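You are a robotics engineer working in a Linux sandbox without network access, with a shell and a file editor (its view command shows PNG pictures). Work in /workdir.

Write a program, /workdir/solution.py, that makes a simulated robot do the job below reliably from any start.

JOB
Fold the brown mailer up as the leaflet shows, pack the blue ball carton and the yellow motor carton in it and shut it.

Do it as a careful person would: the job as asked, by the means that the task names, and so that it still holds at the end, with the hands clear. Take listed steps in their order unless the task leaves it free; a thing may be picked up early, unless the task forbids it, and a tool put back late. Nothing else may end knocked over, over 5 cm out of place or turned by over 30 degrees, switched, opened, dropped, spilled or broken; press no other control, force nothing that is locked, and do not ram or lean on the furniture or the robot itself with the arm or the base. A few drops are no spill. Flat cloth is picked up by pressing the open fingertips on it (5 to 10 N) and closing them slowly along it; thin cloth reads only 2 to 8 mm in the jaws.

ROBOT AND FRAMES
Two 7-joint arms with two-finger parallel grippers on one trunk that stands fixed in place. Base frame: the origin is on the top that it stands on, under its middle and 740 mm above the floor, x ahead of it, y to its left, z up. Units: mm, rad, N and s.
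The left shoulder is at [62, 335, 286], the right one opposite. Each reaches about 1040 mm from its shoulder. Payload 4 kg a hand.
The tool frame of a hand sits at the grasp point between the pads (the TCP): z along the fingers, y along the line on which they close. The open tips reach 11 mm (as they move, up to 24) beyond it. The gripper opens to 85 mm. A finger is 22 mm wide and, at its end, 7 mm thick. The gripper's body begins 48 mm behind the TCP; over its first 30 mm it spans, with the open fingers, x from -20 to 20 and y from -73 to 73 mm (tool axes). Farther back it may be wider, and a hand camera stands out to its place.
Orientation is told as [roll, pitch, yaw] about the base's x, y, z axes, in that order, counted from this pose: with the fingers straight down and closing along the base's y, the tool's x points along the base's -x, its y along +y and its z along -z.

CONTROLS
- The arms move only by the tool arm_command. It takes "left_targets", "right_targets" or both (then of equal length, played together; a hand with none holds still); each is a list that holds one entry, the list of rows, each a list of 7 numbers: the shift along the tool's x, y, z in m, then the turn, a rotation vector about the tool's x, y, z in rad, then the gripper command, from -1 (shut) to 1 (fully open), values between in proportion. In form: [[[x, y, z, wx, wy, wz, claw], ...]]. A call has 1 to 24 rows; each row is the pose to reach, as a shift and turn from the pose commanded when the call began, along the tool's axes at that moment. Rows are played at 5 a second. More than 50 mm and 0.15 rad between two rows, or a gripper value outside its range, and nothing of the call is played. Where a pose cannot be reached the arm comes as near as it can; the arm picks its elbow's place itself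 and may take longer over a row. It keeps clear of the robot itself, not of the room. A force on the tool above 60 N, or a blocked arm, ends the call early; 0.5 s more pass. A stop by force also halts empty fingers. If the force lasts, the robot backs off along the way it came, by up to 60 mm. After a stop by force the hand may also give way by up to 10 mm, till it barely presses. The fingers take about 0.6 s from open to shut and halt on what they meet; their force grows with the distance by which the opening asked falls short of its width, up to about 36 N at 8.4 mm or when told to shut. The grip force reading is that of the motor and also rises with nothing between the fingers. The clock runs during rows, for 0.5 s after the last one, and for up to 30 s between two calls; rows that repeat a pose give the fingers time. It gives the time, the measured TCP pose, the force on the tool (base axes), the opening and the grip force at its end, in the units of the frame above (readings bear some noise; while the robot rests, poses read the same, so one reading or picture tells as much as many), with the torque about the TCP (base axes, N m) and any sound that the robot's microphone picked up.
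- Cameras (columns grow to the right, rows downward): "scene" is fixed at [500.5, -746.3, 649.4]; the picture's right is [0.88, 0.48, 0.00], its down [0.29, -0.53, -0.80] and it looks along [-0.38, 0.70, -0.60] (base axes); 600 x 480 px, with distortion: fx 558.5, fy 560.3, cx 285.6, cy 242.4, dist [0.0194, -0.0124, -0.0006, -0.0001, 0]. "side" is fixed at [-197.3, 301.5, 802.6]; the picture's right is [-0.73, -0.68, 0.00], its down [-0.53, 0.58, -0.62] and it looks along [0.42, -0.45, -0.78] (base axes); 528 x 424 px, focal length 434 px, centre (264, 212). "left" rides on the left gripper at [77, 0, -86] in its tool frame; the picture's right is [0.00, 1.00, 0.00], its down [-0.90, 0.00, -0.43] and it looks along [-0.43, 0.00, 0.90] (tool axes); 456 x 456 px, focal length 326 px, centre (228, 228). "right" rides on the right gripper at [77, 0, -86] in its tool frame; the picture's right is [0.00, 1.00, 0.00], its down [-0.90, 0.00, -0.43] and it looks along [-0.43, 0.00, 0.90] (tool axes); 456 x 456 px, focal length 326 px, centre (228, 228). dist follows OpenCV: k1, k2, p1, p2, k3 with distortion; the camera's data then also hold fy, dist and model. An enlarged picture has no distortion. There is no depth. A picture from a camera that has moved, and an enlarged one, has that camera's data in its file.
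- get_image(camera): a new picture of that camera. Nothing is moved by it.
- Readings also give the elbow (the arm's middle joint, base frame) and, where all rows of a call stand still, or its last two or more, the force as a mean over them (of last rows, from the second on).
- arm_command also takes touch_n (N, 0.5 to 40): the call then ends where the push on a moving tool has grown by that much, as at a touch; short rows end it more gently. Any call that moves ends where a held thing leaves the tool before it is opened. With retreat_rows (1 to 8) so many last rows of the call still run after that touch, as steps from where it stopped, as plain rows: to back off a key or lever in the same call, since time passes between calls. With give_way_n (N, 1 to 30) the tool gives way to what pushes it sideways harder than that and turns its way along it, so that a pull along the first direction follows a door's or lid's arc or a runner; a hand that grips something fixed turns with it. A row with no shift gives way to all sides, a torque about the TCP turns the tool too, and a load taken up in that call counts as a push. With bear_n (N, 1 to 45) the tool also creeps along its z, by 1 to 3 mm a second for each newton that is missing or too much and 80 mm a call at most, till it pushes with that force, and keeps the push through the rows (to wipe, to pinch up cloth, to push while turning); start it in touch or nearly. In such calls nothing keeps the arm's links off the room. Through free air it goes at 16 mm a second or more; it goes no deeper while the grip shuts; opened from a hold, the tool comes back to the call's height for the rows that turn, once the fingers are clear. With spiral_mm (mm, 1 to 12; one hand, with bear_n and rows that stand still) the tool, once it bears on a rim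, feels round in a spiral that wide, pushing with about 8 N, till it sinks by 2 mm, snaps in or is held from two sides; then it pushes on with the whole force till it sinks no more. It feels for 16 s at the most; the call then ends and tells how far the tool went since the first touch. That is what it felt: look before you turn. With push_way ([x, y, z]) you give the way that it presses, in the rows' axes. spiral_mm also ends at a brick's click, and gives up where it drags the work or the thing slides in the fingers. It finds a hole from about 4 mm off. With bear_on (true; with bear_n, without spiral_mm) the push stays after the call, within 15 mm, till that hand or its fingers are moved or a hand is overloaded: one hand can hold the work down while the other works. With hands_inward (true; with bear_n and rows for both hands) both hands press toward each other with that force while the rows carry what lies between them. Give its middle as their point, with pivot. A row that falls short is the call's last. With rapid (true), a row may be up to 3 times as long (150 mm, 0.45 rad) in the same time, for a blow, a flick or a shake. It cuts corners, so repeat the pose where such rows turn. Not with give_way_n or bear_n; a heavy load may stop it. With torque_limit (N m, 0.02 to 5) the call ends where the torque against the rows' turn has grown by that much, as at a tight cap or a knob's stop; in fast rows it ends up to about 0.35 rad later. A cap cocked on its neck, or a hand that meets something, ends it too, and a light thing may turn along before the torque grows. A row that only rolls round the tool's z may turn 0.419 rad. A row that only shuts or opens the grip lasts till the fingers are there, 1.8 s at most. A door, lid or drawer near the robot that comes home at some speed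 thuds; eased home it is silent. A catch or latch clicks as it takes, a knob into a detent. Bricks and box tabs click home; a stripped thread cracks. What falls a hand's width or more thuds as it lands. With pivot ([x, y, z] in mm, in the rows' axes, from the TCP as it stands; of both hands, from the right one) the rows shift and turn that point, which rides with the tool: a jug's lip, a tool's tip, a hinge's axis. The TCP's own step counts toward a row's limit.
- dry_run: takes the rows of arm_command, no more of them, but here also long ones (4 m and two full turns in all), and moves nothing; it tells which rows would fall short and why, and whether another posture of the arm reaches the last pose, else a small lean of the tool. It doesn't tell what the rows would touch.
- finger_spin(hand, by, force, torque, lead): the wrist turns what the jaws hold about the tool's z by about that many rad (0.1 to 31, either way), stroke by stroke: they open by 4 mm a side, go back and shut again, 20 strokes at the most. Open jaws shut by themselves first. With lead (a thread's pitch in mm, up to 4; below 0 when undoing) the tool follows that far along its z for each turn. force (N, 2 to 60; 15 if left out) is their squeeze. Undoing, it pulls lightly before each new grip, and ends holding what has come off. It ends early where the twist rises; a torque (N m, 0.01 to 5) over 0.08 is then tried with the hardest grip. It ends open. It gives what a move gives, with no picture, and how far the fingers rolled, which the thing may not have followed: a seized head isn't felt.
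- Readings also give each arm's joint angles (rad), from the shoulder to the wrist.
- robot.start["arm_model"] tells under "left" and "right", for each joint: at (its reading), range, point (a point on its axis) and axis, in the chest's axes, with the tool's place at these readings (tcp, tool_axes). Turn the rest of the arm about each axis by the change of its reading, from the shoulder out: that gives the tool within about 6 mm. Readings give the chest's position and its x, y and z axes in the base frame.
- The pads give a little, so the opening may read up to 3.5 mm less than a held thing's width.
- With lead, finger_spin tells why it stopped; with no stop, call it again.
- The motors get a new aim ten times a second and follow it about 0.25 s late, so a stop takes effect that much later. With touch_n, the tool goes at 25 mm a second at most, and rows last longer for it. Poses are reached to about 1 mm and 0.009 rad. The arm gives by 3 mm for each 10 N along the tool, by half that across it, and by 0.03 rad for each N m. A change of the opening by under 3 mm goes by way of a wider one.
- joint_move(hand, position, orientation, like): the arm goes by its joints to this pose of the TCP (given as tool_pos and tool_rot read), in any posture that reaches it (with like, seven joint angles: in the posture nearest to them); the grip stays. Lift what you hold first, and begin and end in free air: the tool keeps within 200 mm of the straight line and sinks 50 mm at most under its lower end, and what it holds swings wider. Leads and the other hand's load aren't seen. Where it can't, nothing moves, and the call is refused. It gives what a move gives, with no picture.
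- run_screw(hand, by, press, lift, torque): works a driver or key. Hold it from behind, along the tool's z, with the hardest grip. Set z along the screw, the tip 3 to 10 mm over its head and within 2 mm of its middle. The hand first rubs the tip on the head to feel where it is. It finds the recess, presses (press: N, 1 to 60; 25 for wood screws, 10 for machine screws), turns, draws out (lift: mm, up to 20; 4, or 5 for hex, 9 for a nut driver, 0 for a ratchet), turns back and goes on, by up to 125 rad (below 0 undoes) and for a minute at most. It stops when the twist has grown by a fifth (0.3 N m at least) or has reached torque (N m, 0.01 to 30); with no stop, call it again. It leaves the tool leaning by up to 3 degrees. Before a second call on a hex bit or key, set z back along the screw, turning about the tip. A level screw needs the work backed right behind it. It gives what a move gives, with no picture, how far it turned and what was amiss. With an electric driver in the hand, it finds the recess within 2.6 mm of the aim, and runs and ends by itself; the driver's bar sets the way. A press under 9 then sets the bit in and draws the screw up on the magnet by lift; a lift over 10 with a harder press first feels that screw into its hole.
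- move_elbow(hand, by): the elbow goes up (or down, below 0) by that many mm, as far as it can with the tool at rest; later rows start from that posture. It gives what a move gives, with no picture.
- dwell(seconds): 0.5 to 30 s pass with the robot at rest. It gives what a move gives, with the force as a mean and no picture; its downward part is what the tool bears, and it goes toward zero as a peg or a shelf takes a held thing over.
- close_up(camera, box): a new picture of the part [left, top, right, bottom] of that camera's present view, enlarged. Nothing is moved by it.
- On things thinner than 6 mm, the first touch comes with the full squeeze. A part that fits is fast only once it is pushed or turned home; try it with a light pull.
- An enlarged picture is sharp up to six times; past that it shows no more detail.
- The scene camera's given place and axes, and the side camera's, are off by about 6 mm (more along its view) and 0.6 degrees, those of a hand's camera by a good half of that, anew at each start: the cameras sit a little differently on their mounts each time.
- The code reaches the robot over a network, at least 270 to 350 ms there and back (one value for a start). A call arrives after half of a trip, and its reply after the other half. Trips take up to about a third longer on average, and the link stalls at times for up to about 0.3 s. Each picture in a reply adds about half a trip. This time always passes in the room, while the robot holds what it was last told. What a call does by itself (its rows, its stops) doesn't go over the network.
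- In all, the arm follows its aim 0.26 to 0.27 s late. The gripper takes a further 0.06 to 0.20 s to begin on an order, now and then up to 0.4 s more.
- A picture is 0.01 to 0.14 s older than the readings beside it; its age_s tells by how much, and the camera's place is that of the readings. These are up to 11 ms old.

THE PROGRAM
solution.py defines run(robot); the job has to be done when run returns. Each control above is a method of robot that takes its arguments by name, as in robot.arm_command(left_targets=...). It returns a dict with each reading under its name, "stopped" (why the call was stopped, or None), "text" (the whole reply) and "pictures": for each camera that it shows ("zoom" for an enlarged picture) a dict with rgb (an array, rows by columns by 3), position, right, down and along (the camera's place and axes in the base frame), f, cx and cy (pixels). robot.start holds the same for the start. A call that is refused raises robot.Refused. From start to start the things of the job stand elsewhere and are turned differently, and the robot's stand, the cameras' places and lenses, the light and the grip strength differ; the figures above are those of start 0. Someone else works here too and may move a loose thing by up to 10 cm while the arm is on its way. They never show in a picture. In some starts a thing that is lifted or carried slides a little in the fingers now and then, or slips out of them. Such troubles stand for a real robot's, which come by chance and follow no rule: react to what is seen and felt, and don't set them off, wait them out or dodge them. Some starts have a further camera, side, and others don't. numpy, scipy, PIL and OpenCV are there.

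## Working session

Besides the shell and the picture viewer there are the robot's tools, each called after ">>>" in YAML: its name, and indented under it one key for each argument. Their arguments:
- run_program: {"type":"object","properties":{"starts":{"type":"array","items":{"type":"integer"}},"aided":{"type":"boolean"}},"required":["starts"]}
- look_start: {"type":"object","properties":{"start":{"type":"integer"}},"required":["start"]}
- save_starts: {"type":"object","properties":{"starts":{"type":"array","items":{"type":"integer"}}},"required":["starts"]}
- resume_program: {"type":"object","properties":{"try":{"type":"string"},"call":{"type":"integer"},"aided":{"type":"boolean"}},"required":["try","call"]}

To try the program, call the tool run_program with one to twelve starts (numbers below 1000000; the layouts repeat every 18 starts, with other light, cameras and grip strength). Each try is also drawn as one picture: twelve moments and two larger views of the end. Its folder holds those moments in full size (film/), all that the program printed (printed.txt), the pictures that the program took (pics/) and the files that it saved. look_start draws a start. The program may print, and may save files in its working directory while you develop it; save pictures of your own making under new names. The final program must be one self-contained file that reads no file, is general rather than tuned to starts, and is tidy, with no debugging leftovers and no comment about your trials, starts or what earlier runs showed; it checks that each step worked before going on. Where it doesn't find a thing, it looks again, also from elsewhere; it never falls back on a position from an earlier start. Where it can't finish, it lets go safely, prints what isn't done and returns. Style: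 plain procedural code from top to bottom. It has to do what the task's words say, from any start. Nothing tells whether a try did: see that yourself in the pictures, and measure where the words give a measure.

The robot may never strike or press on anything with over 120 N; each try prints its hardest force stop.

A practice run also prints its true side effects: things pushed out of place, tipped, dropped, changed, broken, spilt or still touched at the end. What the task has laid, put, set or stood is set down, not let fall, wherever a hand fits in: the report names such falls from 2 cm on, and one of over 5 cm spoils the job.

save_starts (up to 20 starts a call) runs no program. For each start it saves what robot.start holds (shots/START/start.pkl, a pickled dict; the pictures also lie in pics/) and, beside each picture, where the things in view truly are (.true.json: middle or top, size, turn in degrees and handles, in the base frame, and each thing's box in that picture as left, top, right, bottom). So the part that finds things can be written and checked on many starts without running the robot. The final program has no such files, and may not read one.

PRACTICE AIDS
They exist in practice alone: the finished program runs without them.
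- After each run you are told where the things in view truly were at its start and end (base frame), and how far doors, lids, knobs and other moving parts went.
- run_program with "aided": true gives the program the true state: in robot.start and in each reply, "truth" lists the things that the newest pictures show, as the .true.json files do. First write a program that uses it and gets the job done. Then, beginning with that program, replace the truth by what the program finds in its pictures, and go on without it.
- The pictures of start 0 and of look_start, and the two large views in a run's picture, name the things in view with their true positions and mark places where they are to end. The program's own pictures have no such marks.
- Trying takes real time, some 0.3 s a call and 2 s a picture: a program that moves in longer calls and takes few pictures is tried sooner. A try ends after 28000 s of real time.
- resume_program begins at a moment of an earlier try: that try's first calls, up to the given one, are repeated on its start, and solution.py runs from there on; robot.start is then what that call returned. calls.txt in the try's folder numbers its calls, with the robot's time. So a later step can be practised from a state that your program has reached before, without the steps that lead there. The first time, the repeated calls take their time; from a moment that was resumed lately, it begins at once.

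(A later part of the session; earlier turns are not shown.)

View /tmp/a.png

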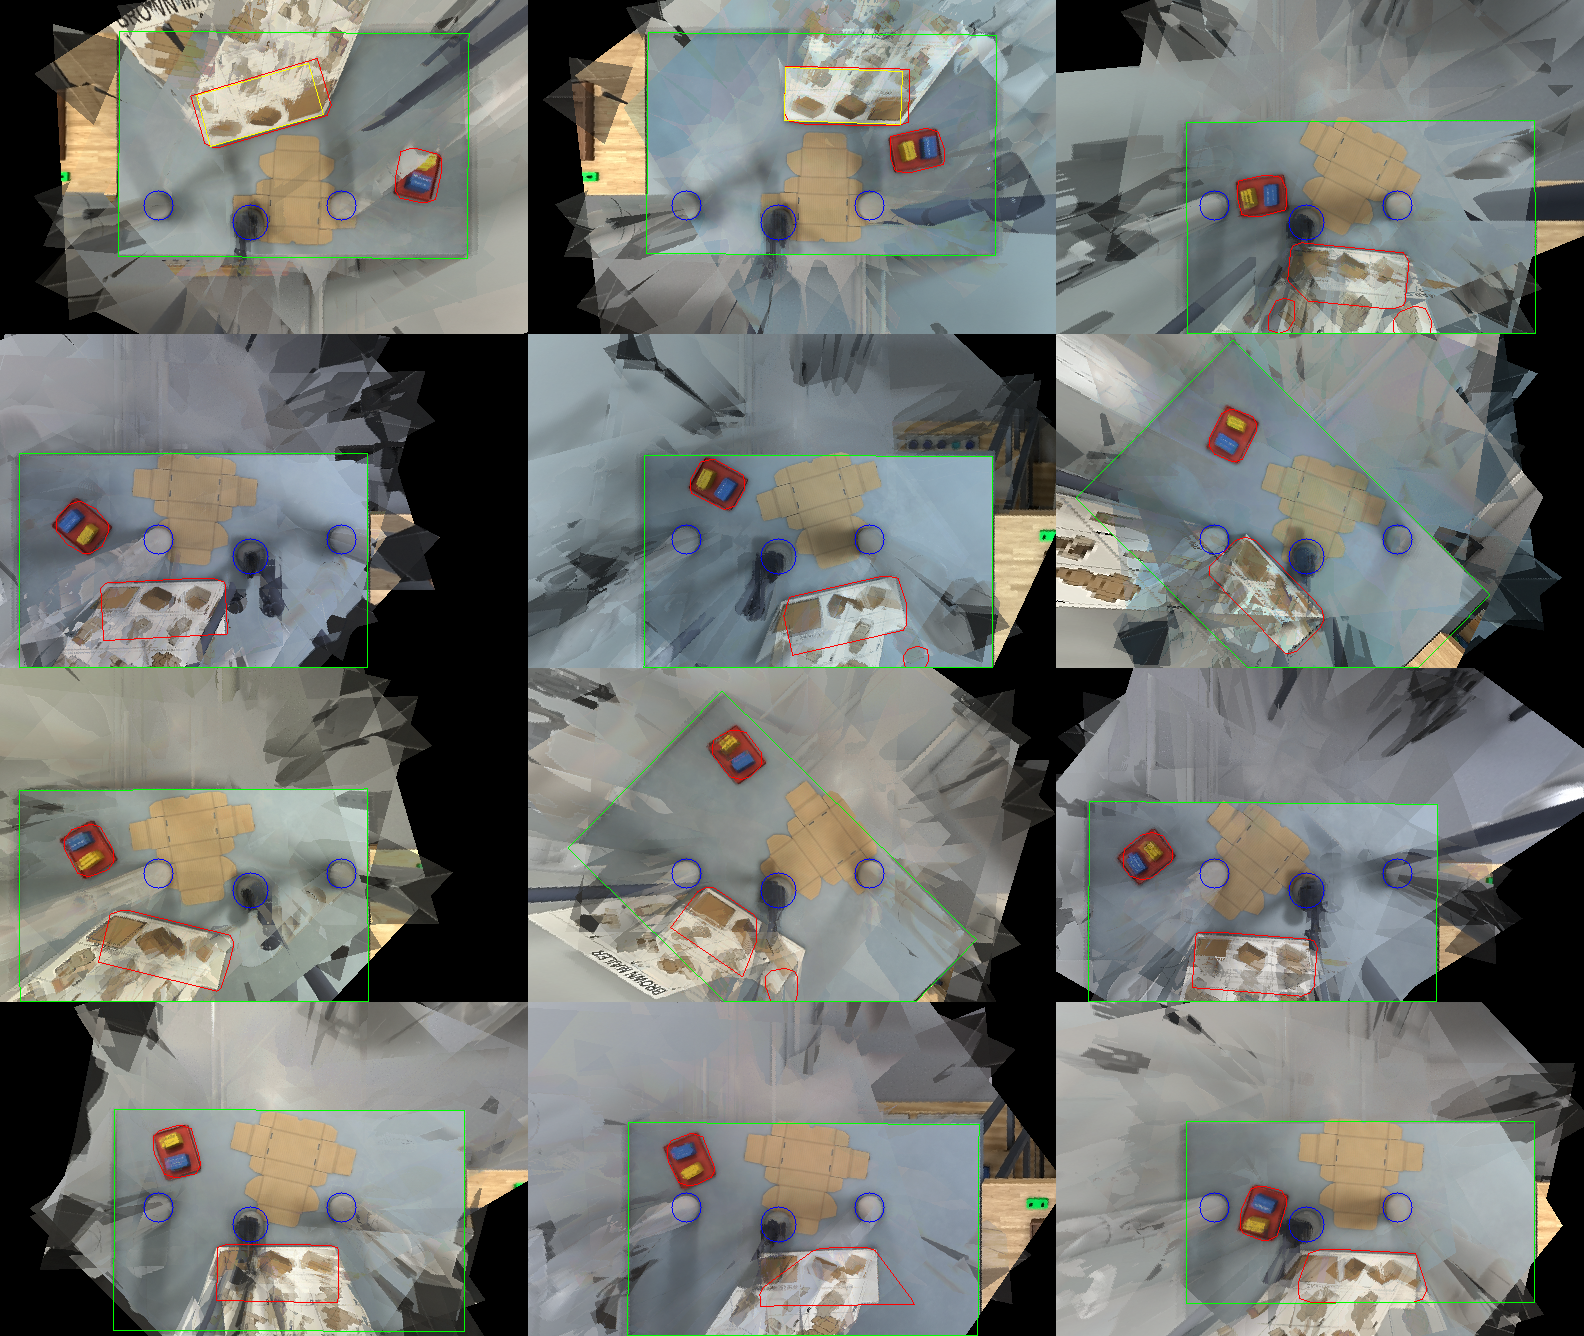

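```bash
cd /workdir; ls; wc -l src/*.py dev/*.py
```

```text
__pycache__
dev
pics
runs
shots
solution.py
src
start0
   209 src/a_base.py
   116 src/b_motion.py
   303 src/c_plan.py
   163 src/d1_views.py
   185 src/d2_fit.py
   183 src/d3_look.py
   177 src/e_hold.py
   314 src/f_steps.py
   141 src/g_pack.py
    70 src/h_run.py
    87 dev/aid.py
    21 dev/e1.py
    35 dev/e2.py
    18 dev/e3.py
    16 dev/e4.py
    17 dev/e5.py
    10 dev/e6.py
     7 dev/e7.py
     8 dev/e8.py
    10 dev/e9.py
     2 dev/ed.py
    30 dev/fake.py
    90 dev/geo.py
   143 dev/lib.py
     9 dev/mont.py
     1 dev/only_survey.py
    20 dev/q11.py
    25 dev/q4.py
    10 dev/res.py
    13 dev/side.py
    86 dev/steps.py
    14 dev/t1.py
    14 dev/t2.py
    32 dev/t3.py
    32 dev/t4.py
    13 dev/t5.py
    11 dev/truthlook.py
    23 dev/util.py
    30 dev/vl.py
     6 dev/x1.py
     9 dev/x2.py
  2703 total
```

```bash
cd /workdir; cat src/a_base.py src/b_motion.py
```

```text
"""Folds the brown mailer, packs the two cartons in it and shuts it.

Lengths are in mm, angles in degrees and forces in N unless a name says otherwise.
The mailer's own frame has u along its long walls, v towards the lid and z up.
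A place is (x, y, yaw) of that frame on the bench; a pose is (position, axes, opening) of a hand.
"""
from itertools import groupby, product
from types import SimpleNamespace

import cv2
import numpy as np
from scipy.sparse import coo_matrix
from scipy.sparse.csgraph import dijkstra
from scipy.spatial import cKDTree
from scipy.spatial.transform import Rotation

U, V, Z = np.eye(3)
HANDS = ('left', 'right')
SIDE = {'left': 1, 'right': -1}
OTHER = {'left': 'right', 'right': 'left'}
DOWN = np.diag([-1.0, 1.0, -1.0])       # the tool's axes at zero roll, pitch and yaw
UPPER_ARM, FOREARM, HAND_LENGTH = 421.0, 314.4, 309.5
CORNER = np.array([-11.0, 0.0, 0.0])    # the fingertips' narrow edge, on the side away from the camera
CLEAR = 300.0                           # a hand at this height passes over everything on the bench
CARD = 3.0
CARTONS = {'blue': (72.0, 44.0, 17.0), 'yellow': (62.0, 36.0, 20.0)}
TRAY_FLOOR = 4.0
EASEL = (420.0, 195.0, 270.0)           # the leaflet's stand, whose face leans back by 26 degrees

S = SimpleNamespace()                   # what is known of the robot, the room and the mailer


class Failed(Exception):
    """A step did not come out as it should."""


class Blocked(Failed):
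    """An arm could not go where it should."""


# ---------------------------------------------------------------- geometry

def vec(*values):
    return np.array(values, float)


def cos(deg):
    return np.cos(np.radians(deg))


def sin(deg):
    return np.sin(np.radians(deg))


def wrap(angle, half=180.0):
    return (angle + half) % (2 * half) - half


def dot(a, b):
    return np.einsum('...i,...i->...', a, b)


def length(v):
    return np.sqrt(dot(v, v))


def unit(v):
    v = np.asarray(v, float)
    return v / np.maximum(length(v), 1e-9)[..., None]


def rot(axis, deg):
    return cv2.Rodrigues(unit(axis) * np.radians(deg))[0]


def heading(deg):
    return np.stack([cos(deg), sin(deg), 0 * cos(deg)], -1)


def bearing(v):
    return np.degrees(np.arctan2(v[..., 1], v[..., 0]))


def grid(*ranges):
    return np.stack(np.meshgrid(*ranges, indexing='ij'), -1).reshape(-1, len(ranges)).astype(float)


def axes(z, x):
    """Axes with this z, and with x as near to the one given as can be."""
    z = unit(z)
    x = unit(x - z * dot(x, z))
    return np.column_stack([x, np.cross(z, x), z])


def lean(deg, way, camera):
    """Axes of a hand that points down, its wrist leaning towards way and its camera facing camera."""
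    return axes(-(cos(deg) * Z + sin(deg) * unit(way)), camera)


def tip_length(opening):
    """How far the fingertips reach beyond the grasp point."""
    return np.sqrt(57.5 ** 2 - (opening / 2 - 5.5) ** 2) - 33.2


def tips(point, R, opening=0.0, offset=(0, 0, 0)):
    """The pose that puts a spot of the fingertips, offset from their middle, at point."""
    return np.asarray(point, float) - R @ (vec(0, 0, tip_length(opening)) + offset), R, opening


def shifted(pose, shift):
    return pose[0] + shift, pose[1], pose[2]


def opened(pose, opening):
    return pose[0], pose[1], opening


def above(pose):
    return shifted(pose, Z * max(0.0, CLEAR - pose[0][2]))


def frames(places):
    """Origins and axes of one place or of an array of places."""
    places = np.asarray(places, float)
    u, v = heading(places[..., 2]), heading(places[..., 2] + 90)
    return places * vec(1, 1, 0), np.stack([u, v, np.cross(u, v)], -1)


def placed(pose, place=None):
    """A pose in the mailer's frame, told in the base frame."""
    origin, M = frames(S.place if place is None else place)
    return origin + M @ pose[0], M @ pose[1], pose[2]


def spots(points, places):
    """Where points of a thing lie when it stands at these places."""
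    origin, M = frames(places)
    return origin[..., None, :] + points @ np.swapaxes(M, -1, -2)


def apart(a, b):
    return length((a - b)[..., :2]) + 2 * np.abs(wrap((a - b)[..., 2]))


def unplaced(pose):
    origin, M = frames(S.place)
    return M.T @ (pose[0] - origin), M.T @ pose[1], pose[2]


# ---------------------------------------------------------------- the mailer

def rectangle(u0, u1, v0, v1):
    return [(u0, v0), (u1, v0), (u1, v1), (u0, v1)]


def make_panels():
    """Each panel's parent, a point on its crease, the crease's direction and its outline on the flat blank."""
    panels = {
        'base': (None, (0, 0), (1, 0), rectangle(-93, 93, -54, 54)),
        'front': ('base', (0, -54), (-1, 0), rectangle(-90.2, 90.2, -114.5, -54)),
        'back': ('base', (0, 54), (1, 0), rectangle(-90.2, 90.2, 54, 115)),
        'lid': ('back', (0, 115), (1, 0), rectangle(-82.5, 82.5, 115, 219.3)),
        'flap': ('lid', (0, 219.3), (1, 0), [(-77.7, 219.3), (77.7, 219.3), (77.7, 254), (71, 268), (57, 274.3),
                                             (-57, 274.3), (-71, 268), (-77.7, 254)])}
    ear = [(90.2, 57), (136.5, 57), (139.7, 60), (139.7, 97), (114.5, 111), (90.2, 112.5)]
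    wing = [(82.5, 117.5), (97, 122), (110, 130), (123, 145), (134, 162), (134, 194.5), (82.5, 212)]
    for s in (1, -1):
        for name, parent, crease, outline in (
                ('front ear', 'front', 90.2, [(u, -v) for u, v in ear]),
                ('back ear', 'back', 90.2, ear),
                ('outer', 'base', 93, rectangle(93, 154.3, -55.3, 55.3)),
                ('top', ('outer', s), 154.3, rectangle(154.3, 160.7, -51, 51)),
                ('inner', ('top', s), 160.7, [(160.7, -51), (219.5, -48), (219.5, 48), (160.7, 51)]),
                ('front tab', ('inner', s), 219.5, rectangle(219.5, 222.5, -37.5, -19)),
                ('back tab', ('inner', s), 219.5, rectangle(219.5, 222.5, 19, 37.5)),
                ('wing', 'lid', 82.5, wing)):
            panels[name, s] = (parent, (s * crease, 0), (0, -s), [(s * u, v) for u, v in outline])
    return panels


PANELS = make_panels()
FLAT = dict.fromkeys(PANELS, 0.0)


def panel_frames(folds):
    """The turn and shift that take each panel from the flat blank to where these folds put it."""
    result = {}
    for name, (parent, point, way, _) in PANELS.items():
        R, t = result.get(parent, (np.eye(3), np.zeros(3)))
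        Q, crease = rot(vec(*way, 0), folds.get(name, 0.0)), vec(*point, CARD / 2)
        result[name] = R @ Q, t + R @ (crease - Q @ crease)
    return result


def mailer_points(folds):
    """Points along the edges of all panels, in the mailer's frame."""
    points = []
    for name, (R, t) in panel_frames(folds).items():
        corners = np.array([(u, v, CARD / 2) for u, v in PANELS[name][3]]) @ R.T + t
        for a, b in zip(corners, np.roll(corners, 1, 0)):
            points.extend(np.linspace(a, b, int(length(b - a) / 40) + 1, endpoint=False))
    points = np.array(points)
    return points[np.unique(np.round(points / 14), axis=0, return_index=True)[1]]


def swung(crease, outward, deg, radius):
    """A point on the outer face of a panel that has been folded up by deg."""
    return crease + radius * (cos(deg) * outward + sin(deg) * Z) + CARD / 2 * (sin(deg) * outward - cos(deg) * Z)


# ---------------------------------------------------------------- moving the arms

def call(control, **arguments):
    reply = getattr(S.robot, control)(**arguments)
    S.readings.update(reply)
    S.clicks += sum(line.count('click') for line in reply['text'].split('\n') if line.startswith('heard'))
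    return reply


def width(hand):
    return S.readings[hand + '_grip_width']


def measured(hand):
    R = Rotation.from_euler('xyz', S.readings[hand + '_tool_rot']).as_matrix() @ DOWN
    return np.array(S.readings[hand + '_tool_pos'], float), R, S.aim[hand][2]


def between(a, b, step, turn):
    """Evenly spaced poses after a up to b, at most step (mm) and turn (rad) apart."""
    spin = Rotation.from_matrix(a[1].T @ b[1]).as_rotvec()
    count = int(max(length(b[0] - a[0]) / step, length(spin) / turn)) + 1
    return [(a[0] + (b[0] - a[0]) * t, a[1] @ Rotation.from_rotvec(spin * t).as_matrix(), a[2] + (b[2] - a[2]) * t)
            for t in np.arange(1, count + 1) / count]


def glide(hand, poses, step=45.0, turn=0.14, **options):
    """Moves a hand through poses in the base frame. Returns whether a touch ended the move."""
    rows = []
    for pose in poses:
        rows += between(rows[-1] if rows else S.aim[hand], pose, step, turn)
    while rows:
        part, (p, R, _) = rows[:24], S.aim[hand]
        targets = [[*map(float, R.T @ (q - p) / 1000), *map(float, Rotation.from_matrix(R.T @ Q).as_rotvec()),
                    float(np.clip(opening / 42.5 - 1, -1, 1))] for q, Q, opening in part]
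        stopped = call('arm_command', **{hand + '_targets': [targets]}, **options)['stopped'] or ''
        S.aim[hand] = part[-1]
        now = measured(hand)
        astray = length(now[0] - part[-1][0]) > 22 or np.trace(now[1].T @ part[-1][1]) < 2.97
        if stopped or astray or 'bear_n' in options:
            S.aim[hand] = now
        if 'left the tool' in stopped and hand != S.carrier:
            rest = rows[min(int(np.argmin([length(row[0] - now[0]) for row in part])) + 1, len(rows) - 1):]
            rows = between(now, rest[0], step, turn) + rest[1:]
        elif stopped and 'touch_n' in options and 'left the tool' not in stopped:
            return True
        elif stopped or (astray and 'bear_n' not in options):
            raise Blocked(f'the {hand} hand did not get through' + (f' ({stopped})' if stopped else ''))
        else:
            rows = rows[24:]
    return False


def work(hand, poses, step=45.0, turn=0.14, **options):
    """Moves a hand through poses in the mailer's frame."""
    return glide(hand, [placed(pose) for pose in poses], step, turn, **options)


def press(hand, force, rows, shift=0.0, **options):
    """A hand that touches something presses straight down on it for so many rows, and then moves by shift."""
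    poses = [S.aim[hand]] * rows + [shifted(S.aim[hand], shift)]
    glide(hand, poses, step=7, bear_n=force, push_way=(S.aim[hand][1].T @ -Z).tolist(), **options)


def set_grip(hand, opening):
    glide(hand, [opened(S.aim[hand], opening)])


def wait(seconds):
    call('dwell', seconds=seconds)


def rise(hand):
    """Takes a hand straight up until it is above everything on the bench."""
    if S.aim[hand][0][2] < CLEAR - 30:
        try:
            glide(hand, [above(S.aim[hand])])
        except Failed:
            if measured(hand)[0][2] < CLEAR - 80:
                raise
        S.aim[hand] = measured(hand)


def swing_to(hand, pose, swivel):
    """Goes to a pose in free air by the joints, with the elbow swung as planned."""
    start = measured(hand)
    for stops in (1, 2, 4):
        try:
            for p, R, _ in between(start, pose, length(pose[0] - start[0]) / (stops - 0.5) + 1, np.inf):
                like = np.clip(posture(hand, p, R, swivel)[0], -3.05, 3.05)
                reply = call('joint_move', hand=hand, position=p.tolist(), like=like.tolist(),
                             orientation=Rotation.from_matrix(R @ DOWN).as_euler('xyz').tolist())
                S.aim[hand] = start = measured(hand)
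                if reply['stopped']:
                    raise Blocked(f'the {hand} arm was stopped on its way ({reply["stopped"]})')
            return
        except S.robot.Refused:
            continue
    glide(hand, [opened(pose, S.aim[hand][2])])


def travel(hand, pose, swivel=0.0):
    """Goes up, over everything and straight down to a pose in the base frame."""
    rise(hand)
    swing_to(hand, above(pose), swivel)
    if pose[0][2] < CLEAR or abs(pose[2] - S.aim[hand][2]) > 1:
        glide(hand, [opened(S.aim[hand], pose[2]), pose, pose])


def raise_elbow(hand):
    """Undoes the elbow's drift to one side."""
    p, R, _ = measured(hand)
    if np.abs(S.readings[hand + '_elbow'] - posture(hand, p, R, 0.0)[1]).max() > 70:
        call('move_elbow', hand=hand, by=100)
```

```bash
cd /workdir; cat src/c_plan.py
```

```text
# ---------------------------------------------------------------- choosing where and how to work

def shoulder(hand):
    return vec(60, 330 * SIDE[hand], 286)


def posture(hand, p, R, swivel):
    """Joint angles (rad), elbow and wrist for arrays of poses; swivel swings the elbow outward."""
    g, along = SIDE[hand], R[..., 2]
    wrist = p - HAND_LENGTH * along
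    span = length(wrist - shoulder(hand))[..., None]
    line = (wrist - shoulder(hand)) / span
    top = unit(Z - line * line[..., 2:])
    part = np.clip((UPPER_ARM ** 2 - FOREARM ** 2 + span ** 2) / (2 * span), -420, 420)
    out = top * cos(swivel) + g * np.cross(top, line) * sin(swivel)
    elbow = shoulder(hand) + line * part + out * np.sqrt(UPPER_ARM ** 2 - part ** 2)
    upper, fore = unit(elbow - shoulder(hand)), unit(wrist - elbow)
    forward = np.where(dot(upper[..., :2], line[..., :2]) < 0, -1, 1)
    q1 = np.arctan2(upper[..., 1] * forward, upper[..., 0] * forward)
    level, hinge = heading(np.degrees(q1) + 90), unit(np.cross(upper, fore))
    q3 = np.arctan2(-dot(hinge, np.cross(level, upper)), dot(hinge, level))
    below = np.cross(hinge, fore)
    bend = np.where(dot(along, below) < 0, -1, 1)
    q5 = np.arctan2(dot(along, hinge) * bend, dot(along, below) * bend)
    carried = below - (dot(below, along) / (1.0001 + dot(fore, along)))[..., None] * (fore + along)
    twist = np.arctan2(-dot(R[..., 0], np.cross(along, carried)), -dot(R[..., 0], carried))
    joints = [-g * q1, forward * np.arccos(upper[..., 2]), g * q3, np.arccos(np.clip(dot(upper, fore), -1, 1)),
              g * q5, bend * np.arccos(np.clip(dot(along, fore), -1, 1)), g * (twist - q5)]
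    return np.stack(joints, -1), elbow, wrist


LINK_RADII = vec(60, 65, 55, 55, 55, 50, 50, 45, 35, 20)


def arm_points(hand, p, R, elbow, wrist):
    """Middles of the balls, with LINK_RADII, that stand for an arm from its upper part to its fingertips."""
    along = R[..., 2]
    return np.stack([(shoulder(hand) + elbow) / 2, elbow, (2 * elbow + wrist) / 3, (elbow + 2 * wrist) / 3, wrist,
                     p - 230 * along, p - 150 * along, p - 75 * along, p - 100 * along + 70 * R[..., 0],
                     p + 5 * along], -2)


def arm_now(hand):
    p, R, _ = measured(hand)
    return arm_points(hand, p, R, np.array(S.readings[hand + '_elbow'], float), p - HAND_LENGTH * R[..., 2])


def make_block(points, height):
    """An upright block of this height round these points: its sides' outward ways and offsets, and its height."""
    corners = cv2.approxPolyDP(cv2.convexHull(points[:, :2].astype(np.float32)), 8, True)[:, 0]
    ways = heading(np.r_[bearing(np.roll(corners, -1, 0) - corners) - 90, 0, 90, 180, 270])
    return ways, (points @ ways.T).max(0), height


def block_distance(points, ways, offsets, height):
    return np.maximum((points @ ways.T - offsets).max(-1), points[..., 2] - height)


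def edge_distance(points, edges):
    """How far points lie within some of the bench's edges, each given as its outward way and its offset."""
    return np.min([offset - points @ way for way, offset in edges], 0)


def post_distance(points, x, y, radius, height):
    return np.maximum(np.hypot(points[..., 0] - x, points[..., 1] - y) - radius, points[..., 2] - height)


def from_pole(points):
    """How far points lie ahead of the axis of the robot's mast, which leans back."""
    return points[..., 0] + np.interp(points[..., 2], (110, 720), (5, 155))


def mast_distance(points):
    x, y, z = np.moveaxis(points, -1, 0)
    plate = np.sqrt((x - np.clip(x, -80, 45)) ** 2 + y ** 2 + (z - 105) ** 2) - 40
    pole = np.hypot(from_pole(points), y) - np.interp(z, (720, 790), (22, 60))
    return np.minimum(np.minimum(plate, pole), post_distance(points, 0, 0, 55, 80))


def arm_room(hand, points):
    """The least gap between an arm and the room, the robot's feet and the mast, round which it may not reach."""
    gaps = [mast_distance(points) - vec(5, 25, 30, 25, 15, 10, 5, 5, 5, 5),
            post_distance(points, 60, -330 * SIDE[hand], 70, 360),
            edge_distance(points, S.walls) - vec(-200, 90, 50, 20, 10, 10, 10, 10, 10, 10)]
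    gaps += [block_distance(points, *block) for block in S.blocks.values()]
    own = post_distance(points[..., 5:, :], 60, 330 * SIDE[hand], 60, 350) - LINK_RADII[5:]
    behind = np.unwrap(np.arctan2(points[..., 1] * SIDE[hand], from_pole(points))).max(-1) > 3.3
    return np.minimum((np.min(gaps, 0) - LINK_RADII).min(-1), own.min(-1)) - 100 * behind


def arms_gap(a, b, count=10):
    """The least gap between the first count balls of two arms; a and b are arrays of (..., poses, balls, 3)."""
    a, b = a[..., :, None, :count, None, :], b[..., None, :, None, :count, :]
    return (length(a - b) - LINK_RADII[:count, None] - LINK_RADII[:count]).min((-1, -2, -3, -4))


def ease(hand, p, R, swivels=(0, -20, 20)):
    """How far (about in mm) an arm stays from its limits along each of several paths, given as (paths, poses, ...).

    Returns that margin, the swivel that gives it and the arm's balls."""
    best = None
    for swivel in swivels:
        q, elbow, wrist = posture(hand, p, R, swivel)
        span, points = length(wrist - shoulder(hand)), arm_points(hand, p, R, elbow, wrist)
        twist = np.unwrap(q[..., 4] + q[..., 6], axis=-1)
        roll = np.abs(twist - q[..., 4] * np.minimum(1, np.abs(q[..., 5]) / 0.5))
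        margin = np.min([span - 252, 730 - span, (2.02 - np.abs(q[..., 5])) * 250, (2.95 - roll) * 100,
                         (3.0 - np.abs(q[..., 0])) * 100, arm_room(hand, points)], 0).min(-1)
        margin = np.minimum(margin, 45) - 0.2 * abs(swivel)
        if best is None:
            best = margin, np.full(margin.shape, float(swivel)), points
        better = margin > best[0]
        best = (np.where(better, margin, best[0]), np.where(better, swivel, best[1]),
                np.where(better[:, None, None, None], points, best[2]))
    return best


def ease_at(hand, poses, places, **options):
    """The same for a path in the mailer's frame at each of several places."""
    origin, M = frames(places)
    p, R = np.array([pose[0] for pose in poses]), np.array([pose[1] for pose in poses])
    return ease(hand, origin[:, None] + p @ M.transpose(0, 2, 1), M[:, None] @ R, **options)


def ease_of(hand, paths, **options):
    """The same for several paths of one length in the base frame."""
    return ease(hand, np.array([[pose[0] for pose in path] for path in paths]),
                np.array([[pose[1] for pose in path] for path in paths]), **options)


def points_room(points, places):
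    """The least gap round these points of the mailer at these places. What lies flat slides under the robot's feet."""
    if len(places) > 2000:
        return np.concatenate([points_room(points, part) for part in np.array_split(places, 2)])
    every = spots(points, places)
    gaps = [(edge_distance(every, S.walls) - 10).min(-1)]
    gaps += [(block_distance(every, *block) - 5).min(-1) for block in S.blocks.values()]
    standing = every[:, points[:, 2] > 6]
    if standing.size:
        gaps += [post_distance(standing, 60, 330 * s, 55, 300).min(-1) for s in (1, -1)] + [mast_distance(standing).min(-1)]
    return np.min(gaps, 0)


def swept(*changes):
    """The points that the mailer passes through as its folds change in these ways."""
    now = mailer_points(S.folds)
    points = np.vstack([mailer_points({**S.folds, **change}) for change in changes])
    return points[length(points[:, None] - now).min(1) > 3]


def support(points, places):
    """How far these points of the mailer lie within the bench."""
    return edge_distance(spots(np.array(points, float), places), S.edges).min(-1)


def weight_centre():
    centres, areas = [], []
    for name, (R, t) in panel_frames(S.folds).items():
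        outline = np.array(PANELS[name][3], np.float32)
        centres.append(R @ vec(*outline.mean(0), 0) + t)
        areas.append(cv2.contourArea(outline))
    return np.average(centres, 0, areas)


def footing(places):
    """The margin with which the mailer, folded as it is now, stands on the bench and clear of all else."""
    margin = support([weight_centre(), np.zeros(3)], places) - 15
    near = margin > -60
    if near.any():
        margin[near] = np.minimum(margin[near], points_room(mailer_points(S.folds), places[near]))
    return margin


def sample(path, count=5):
    """A few poses that stand for a path and for the way down to it."""
    return [above(path[0])] + [path[i] for i in np.unique(np.linspace(0, len(path) - 1, count).round().astype(int))]


def way_of(side=0, on_bench=((0, 0, 0),), moving=np.zeros((1, 3)), workers=HANDS, **parts):
    """A way to do a step: for each of its parts, the paths to pick from. The holder does those named hold.

    The points on_bench need the bench under them, and the moving ones need room."""
    return SimpleNamespace(side=side, on_bench=on_bench, moving=moving, workers=workers, parts=parts)


def worth(margin):
    """What a margin is worth in effort: nothing more beyond 35 mm, and much less as it gets tight."""
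    return np.minimum(margin, 35) - np.maximum(0, 15 - margin) ** 2 / 4


def choose(ways, places, effort):
    """Picks the way to do a step together with the hands and the place for it, given the effort of getting there."""
    plans = []
    for way, worker in ((way, worker) for way in ways for worker in way.workers):
        hands = {name: OTHER[worker] if name.startswith('hold') else worker for name in way.parts}
        margin = np.minimum(np.minimum(support(way.on_bench, places), points_room(way.moving, places) - 10) + 15, 45)
        for place in S.shunned:
            margin[apart(places, place) < 70] -= 45
        for name, paths in way.parts.items():
            live = margin >= min(-10, margin.max())
            margin[live] = np.minimum(margin[live], np.max(
                [screen(hands[name], sample(path), places[live]) for path in paths.values()], 0))
        for k in np.argsort(effort - worth(margin))[:16]:
            plan = detailed(way, hands, places[k], margin[k])
            plan.score = worth(plan.margin) - effort[k]
            plans.append(plan)
    return max(plans, key=lambda plan: plan.score)


def detailed(way, hands, place, margin):
    """Picks the path and the elbow's swivel for each part of a way at one place."""
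    plan = SimpleNamespace(way=way, side=way.side, place=place, hand=hands, key={}, path={}, swivel={}, balls={})
    for name in sorted(way.parts, key=lambda name: name.startswith('hold')):
        others = [balls[1:] for part, balls in plan.balls.items() if hands[part] != hands[name]]
        options = []
        for key, path in way.parts[name].items():
            (room,), (swivel,), (balls,) = ease_at(hands[name], sample(path, 9), [place])
            room = min([room] + [min(arms_gap(balls[1:], other, 7) + 15, arms_gap(balls[1:], other, 5) - 15) for other in others])
            options.append((min(room, 30) + 10 * ((hands[name], key) == (S.holder, S.grip)), room, key, swivel, balls))
        _, room, plan.key[name], plan.swivel[name], plan.balls[name] = max(options, key=lambda option: option[0])
        plan.path[name] = way.parts[name][plan.key[name]]
        margin = min(margin, room)
    plan.margin = margin
    return plan


def screen(hand, poses, places, **options):
    """The margin of a path at many places, worked out in full only where the wrist is within reach."""
    span = length(spots(np.array([p - HAND_LENGTH * R[:, 2] for p, R, _ in poses]), places) - shoulder(hand))
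    margin = np.minimum(span - 252, 730 - span).min(-1)
    near = margin > -10
    if near.any():
        margin[near] = ease_at(hand, poses, places[near], **options)[0]
    return margin


def explore(start, spacing, room, grips, held, swivels=(0,)):
    """Charts the cheapest ways to take a thing from start to the places of a lattice, changing grips where needed.

    room tells the thing's own margin at places, and grips holds a few poses for each pair of a hand and a grip.
    The chart has a layer of nodes for each of these pairs, after one for the thing that nobody holds."""
    step = vec(spacing, spacing, spacing / 2)
    cells = grid(*(np.arange((low - at) // spacing, (high - at) // spacing + 1)
                   for at, low, high in zip(start, (-200, -780), (680, 780))), np.arange(360 / step[2]))
    margin = room(start + cells * step)
    least = min(-5, room(start[None])[0] - 3)
    cells, margin = cells[margin > least], margin[margin > least]
    places, count, first = start + cells * step, len(cells), np.argmin(length(cells))
    pairs = cKDTree(cells + vec(100, 100, 0), boxsize=(200, 200, 360 / step[2])).query_pairs(1.8, output_type='ndarray')
    span = length(wrap(places[pairs[:, 0]] - places[pairs[:, 1]]) * vec(1, 1, 1.6)) / 50
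    links, layers = [], [None, *grips]
    for layer, (hand, key) in enumerate(grips, 1):
        gap = np.minimum(margin, screen(hand, grips[hand, key], places, swivels=swivels))
        if (hand, key) == held:
            gap[first] = max(gap[first], 10)
        toll, usable = 1 + (np.maximum(0, 22 - gap) / 9) ** 2, gap > least
        linked, nodes = usable[pairs].all(-1), np.flatnonzero(usable)
        links += [np.column_stack([pairs[linked] + layer * count, span[linked] * toll[pairs[linked]].mean(-1)]),
                  np.column_stack([nodes, nodes + layer * count, 4 + toll[nodes]])]
    a, b, price = np.vstack(links).T
    graph = coo_matrix((price, (a.astype(int), b.astype(int))), shape=(count * len(layers),) * 2)
    cost, before = dijkstra(graph, False, first + count * (layers.index(held) if held in layers else 0), True)
    return SimpleNamespace(places=places, layers=layers, cost=cost.reshape(-1, count), before=before)


def legs_to(chart, goal, wish):
    """The charted way to the place nearest to goal, as pairs of a grip and its places. It ends in the wished grip if cheap."""
    count, k = len(chart.places), np.argmin(apart(chart.places, goal))
    layer = chart.layers.index(wish) if wish in chart.layers else 0
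    nodes, legs = [k + count * layer * (chart.cost[layer, k] < chart.cost[0, k] + 5)], []
    while chart.before[nodes[-1]] >= 0:
        nodes.append(chart.before[nodes[-1]])
    for layer, part in groupby(nodes[::-1], lambda node: node // count):
        places = chart.places[np.array(list(part)) % count]
        places[:, 2] = np.unwrap(places[:, 2], period=360)
        places[1:-1] = (places[:-2] + 2 * places[1:-1] + places[2:]) / 4
        if len(places) > 1:
            legs.append((chart.layers[layer], places))
    return legs


def park(hand, avoid):
    """Takes an idle hand to where it is clear of the other arm's balls in avoid."""
    if S.aim[hand][0][2] > CLEAR - 30 and arms_gap(arm_now(hand)[None], avoid) > 90:
        return
    poses = []
    for turn in range(-30, 91, 15):
        way = heading(SIDE[hand] * turn)
        for radius, height, tilt in ((300, 340, 0), (420, 340, 0), (480, 480, 35), (480, 800, 80)):
            p = shoulder(hand) * vec(1, 1, 0) + way * radius + Z * height
            poses.append((p, lean(tilt, -way, way + Z), S.aim[hand][2]))
    margin, swivel, balls = ease_of(hand, [[pose] for pose in poses])
    margin = np.minimum(margin, np.minimum(arms_gap(balls, avoid) - 60, 40))
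    i = np.argmax(margin - np.array([length(pose[0] - S.aim[hand][0]) for pose in poses]) / 40)
    travel(hand, poses[i], swivel[i])


def stand_clear():
    """Takes both hands away from the mailer."""
    column = spots(np.linspace(400 * Z, 100 * Z, len(LINK_RADII)), S.place)
    for hand in HANDS:
        park(hand, np.array([column, arm_now(OTHER[hand])]))
```

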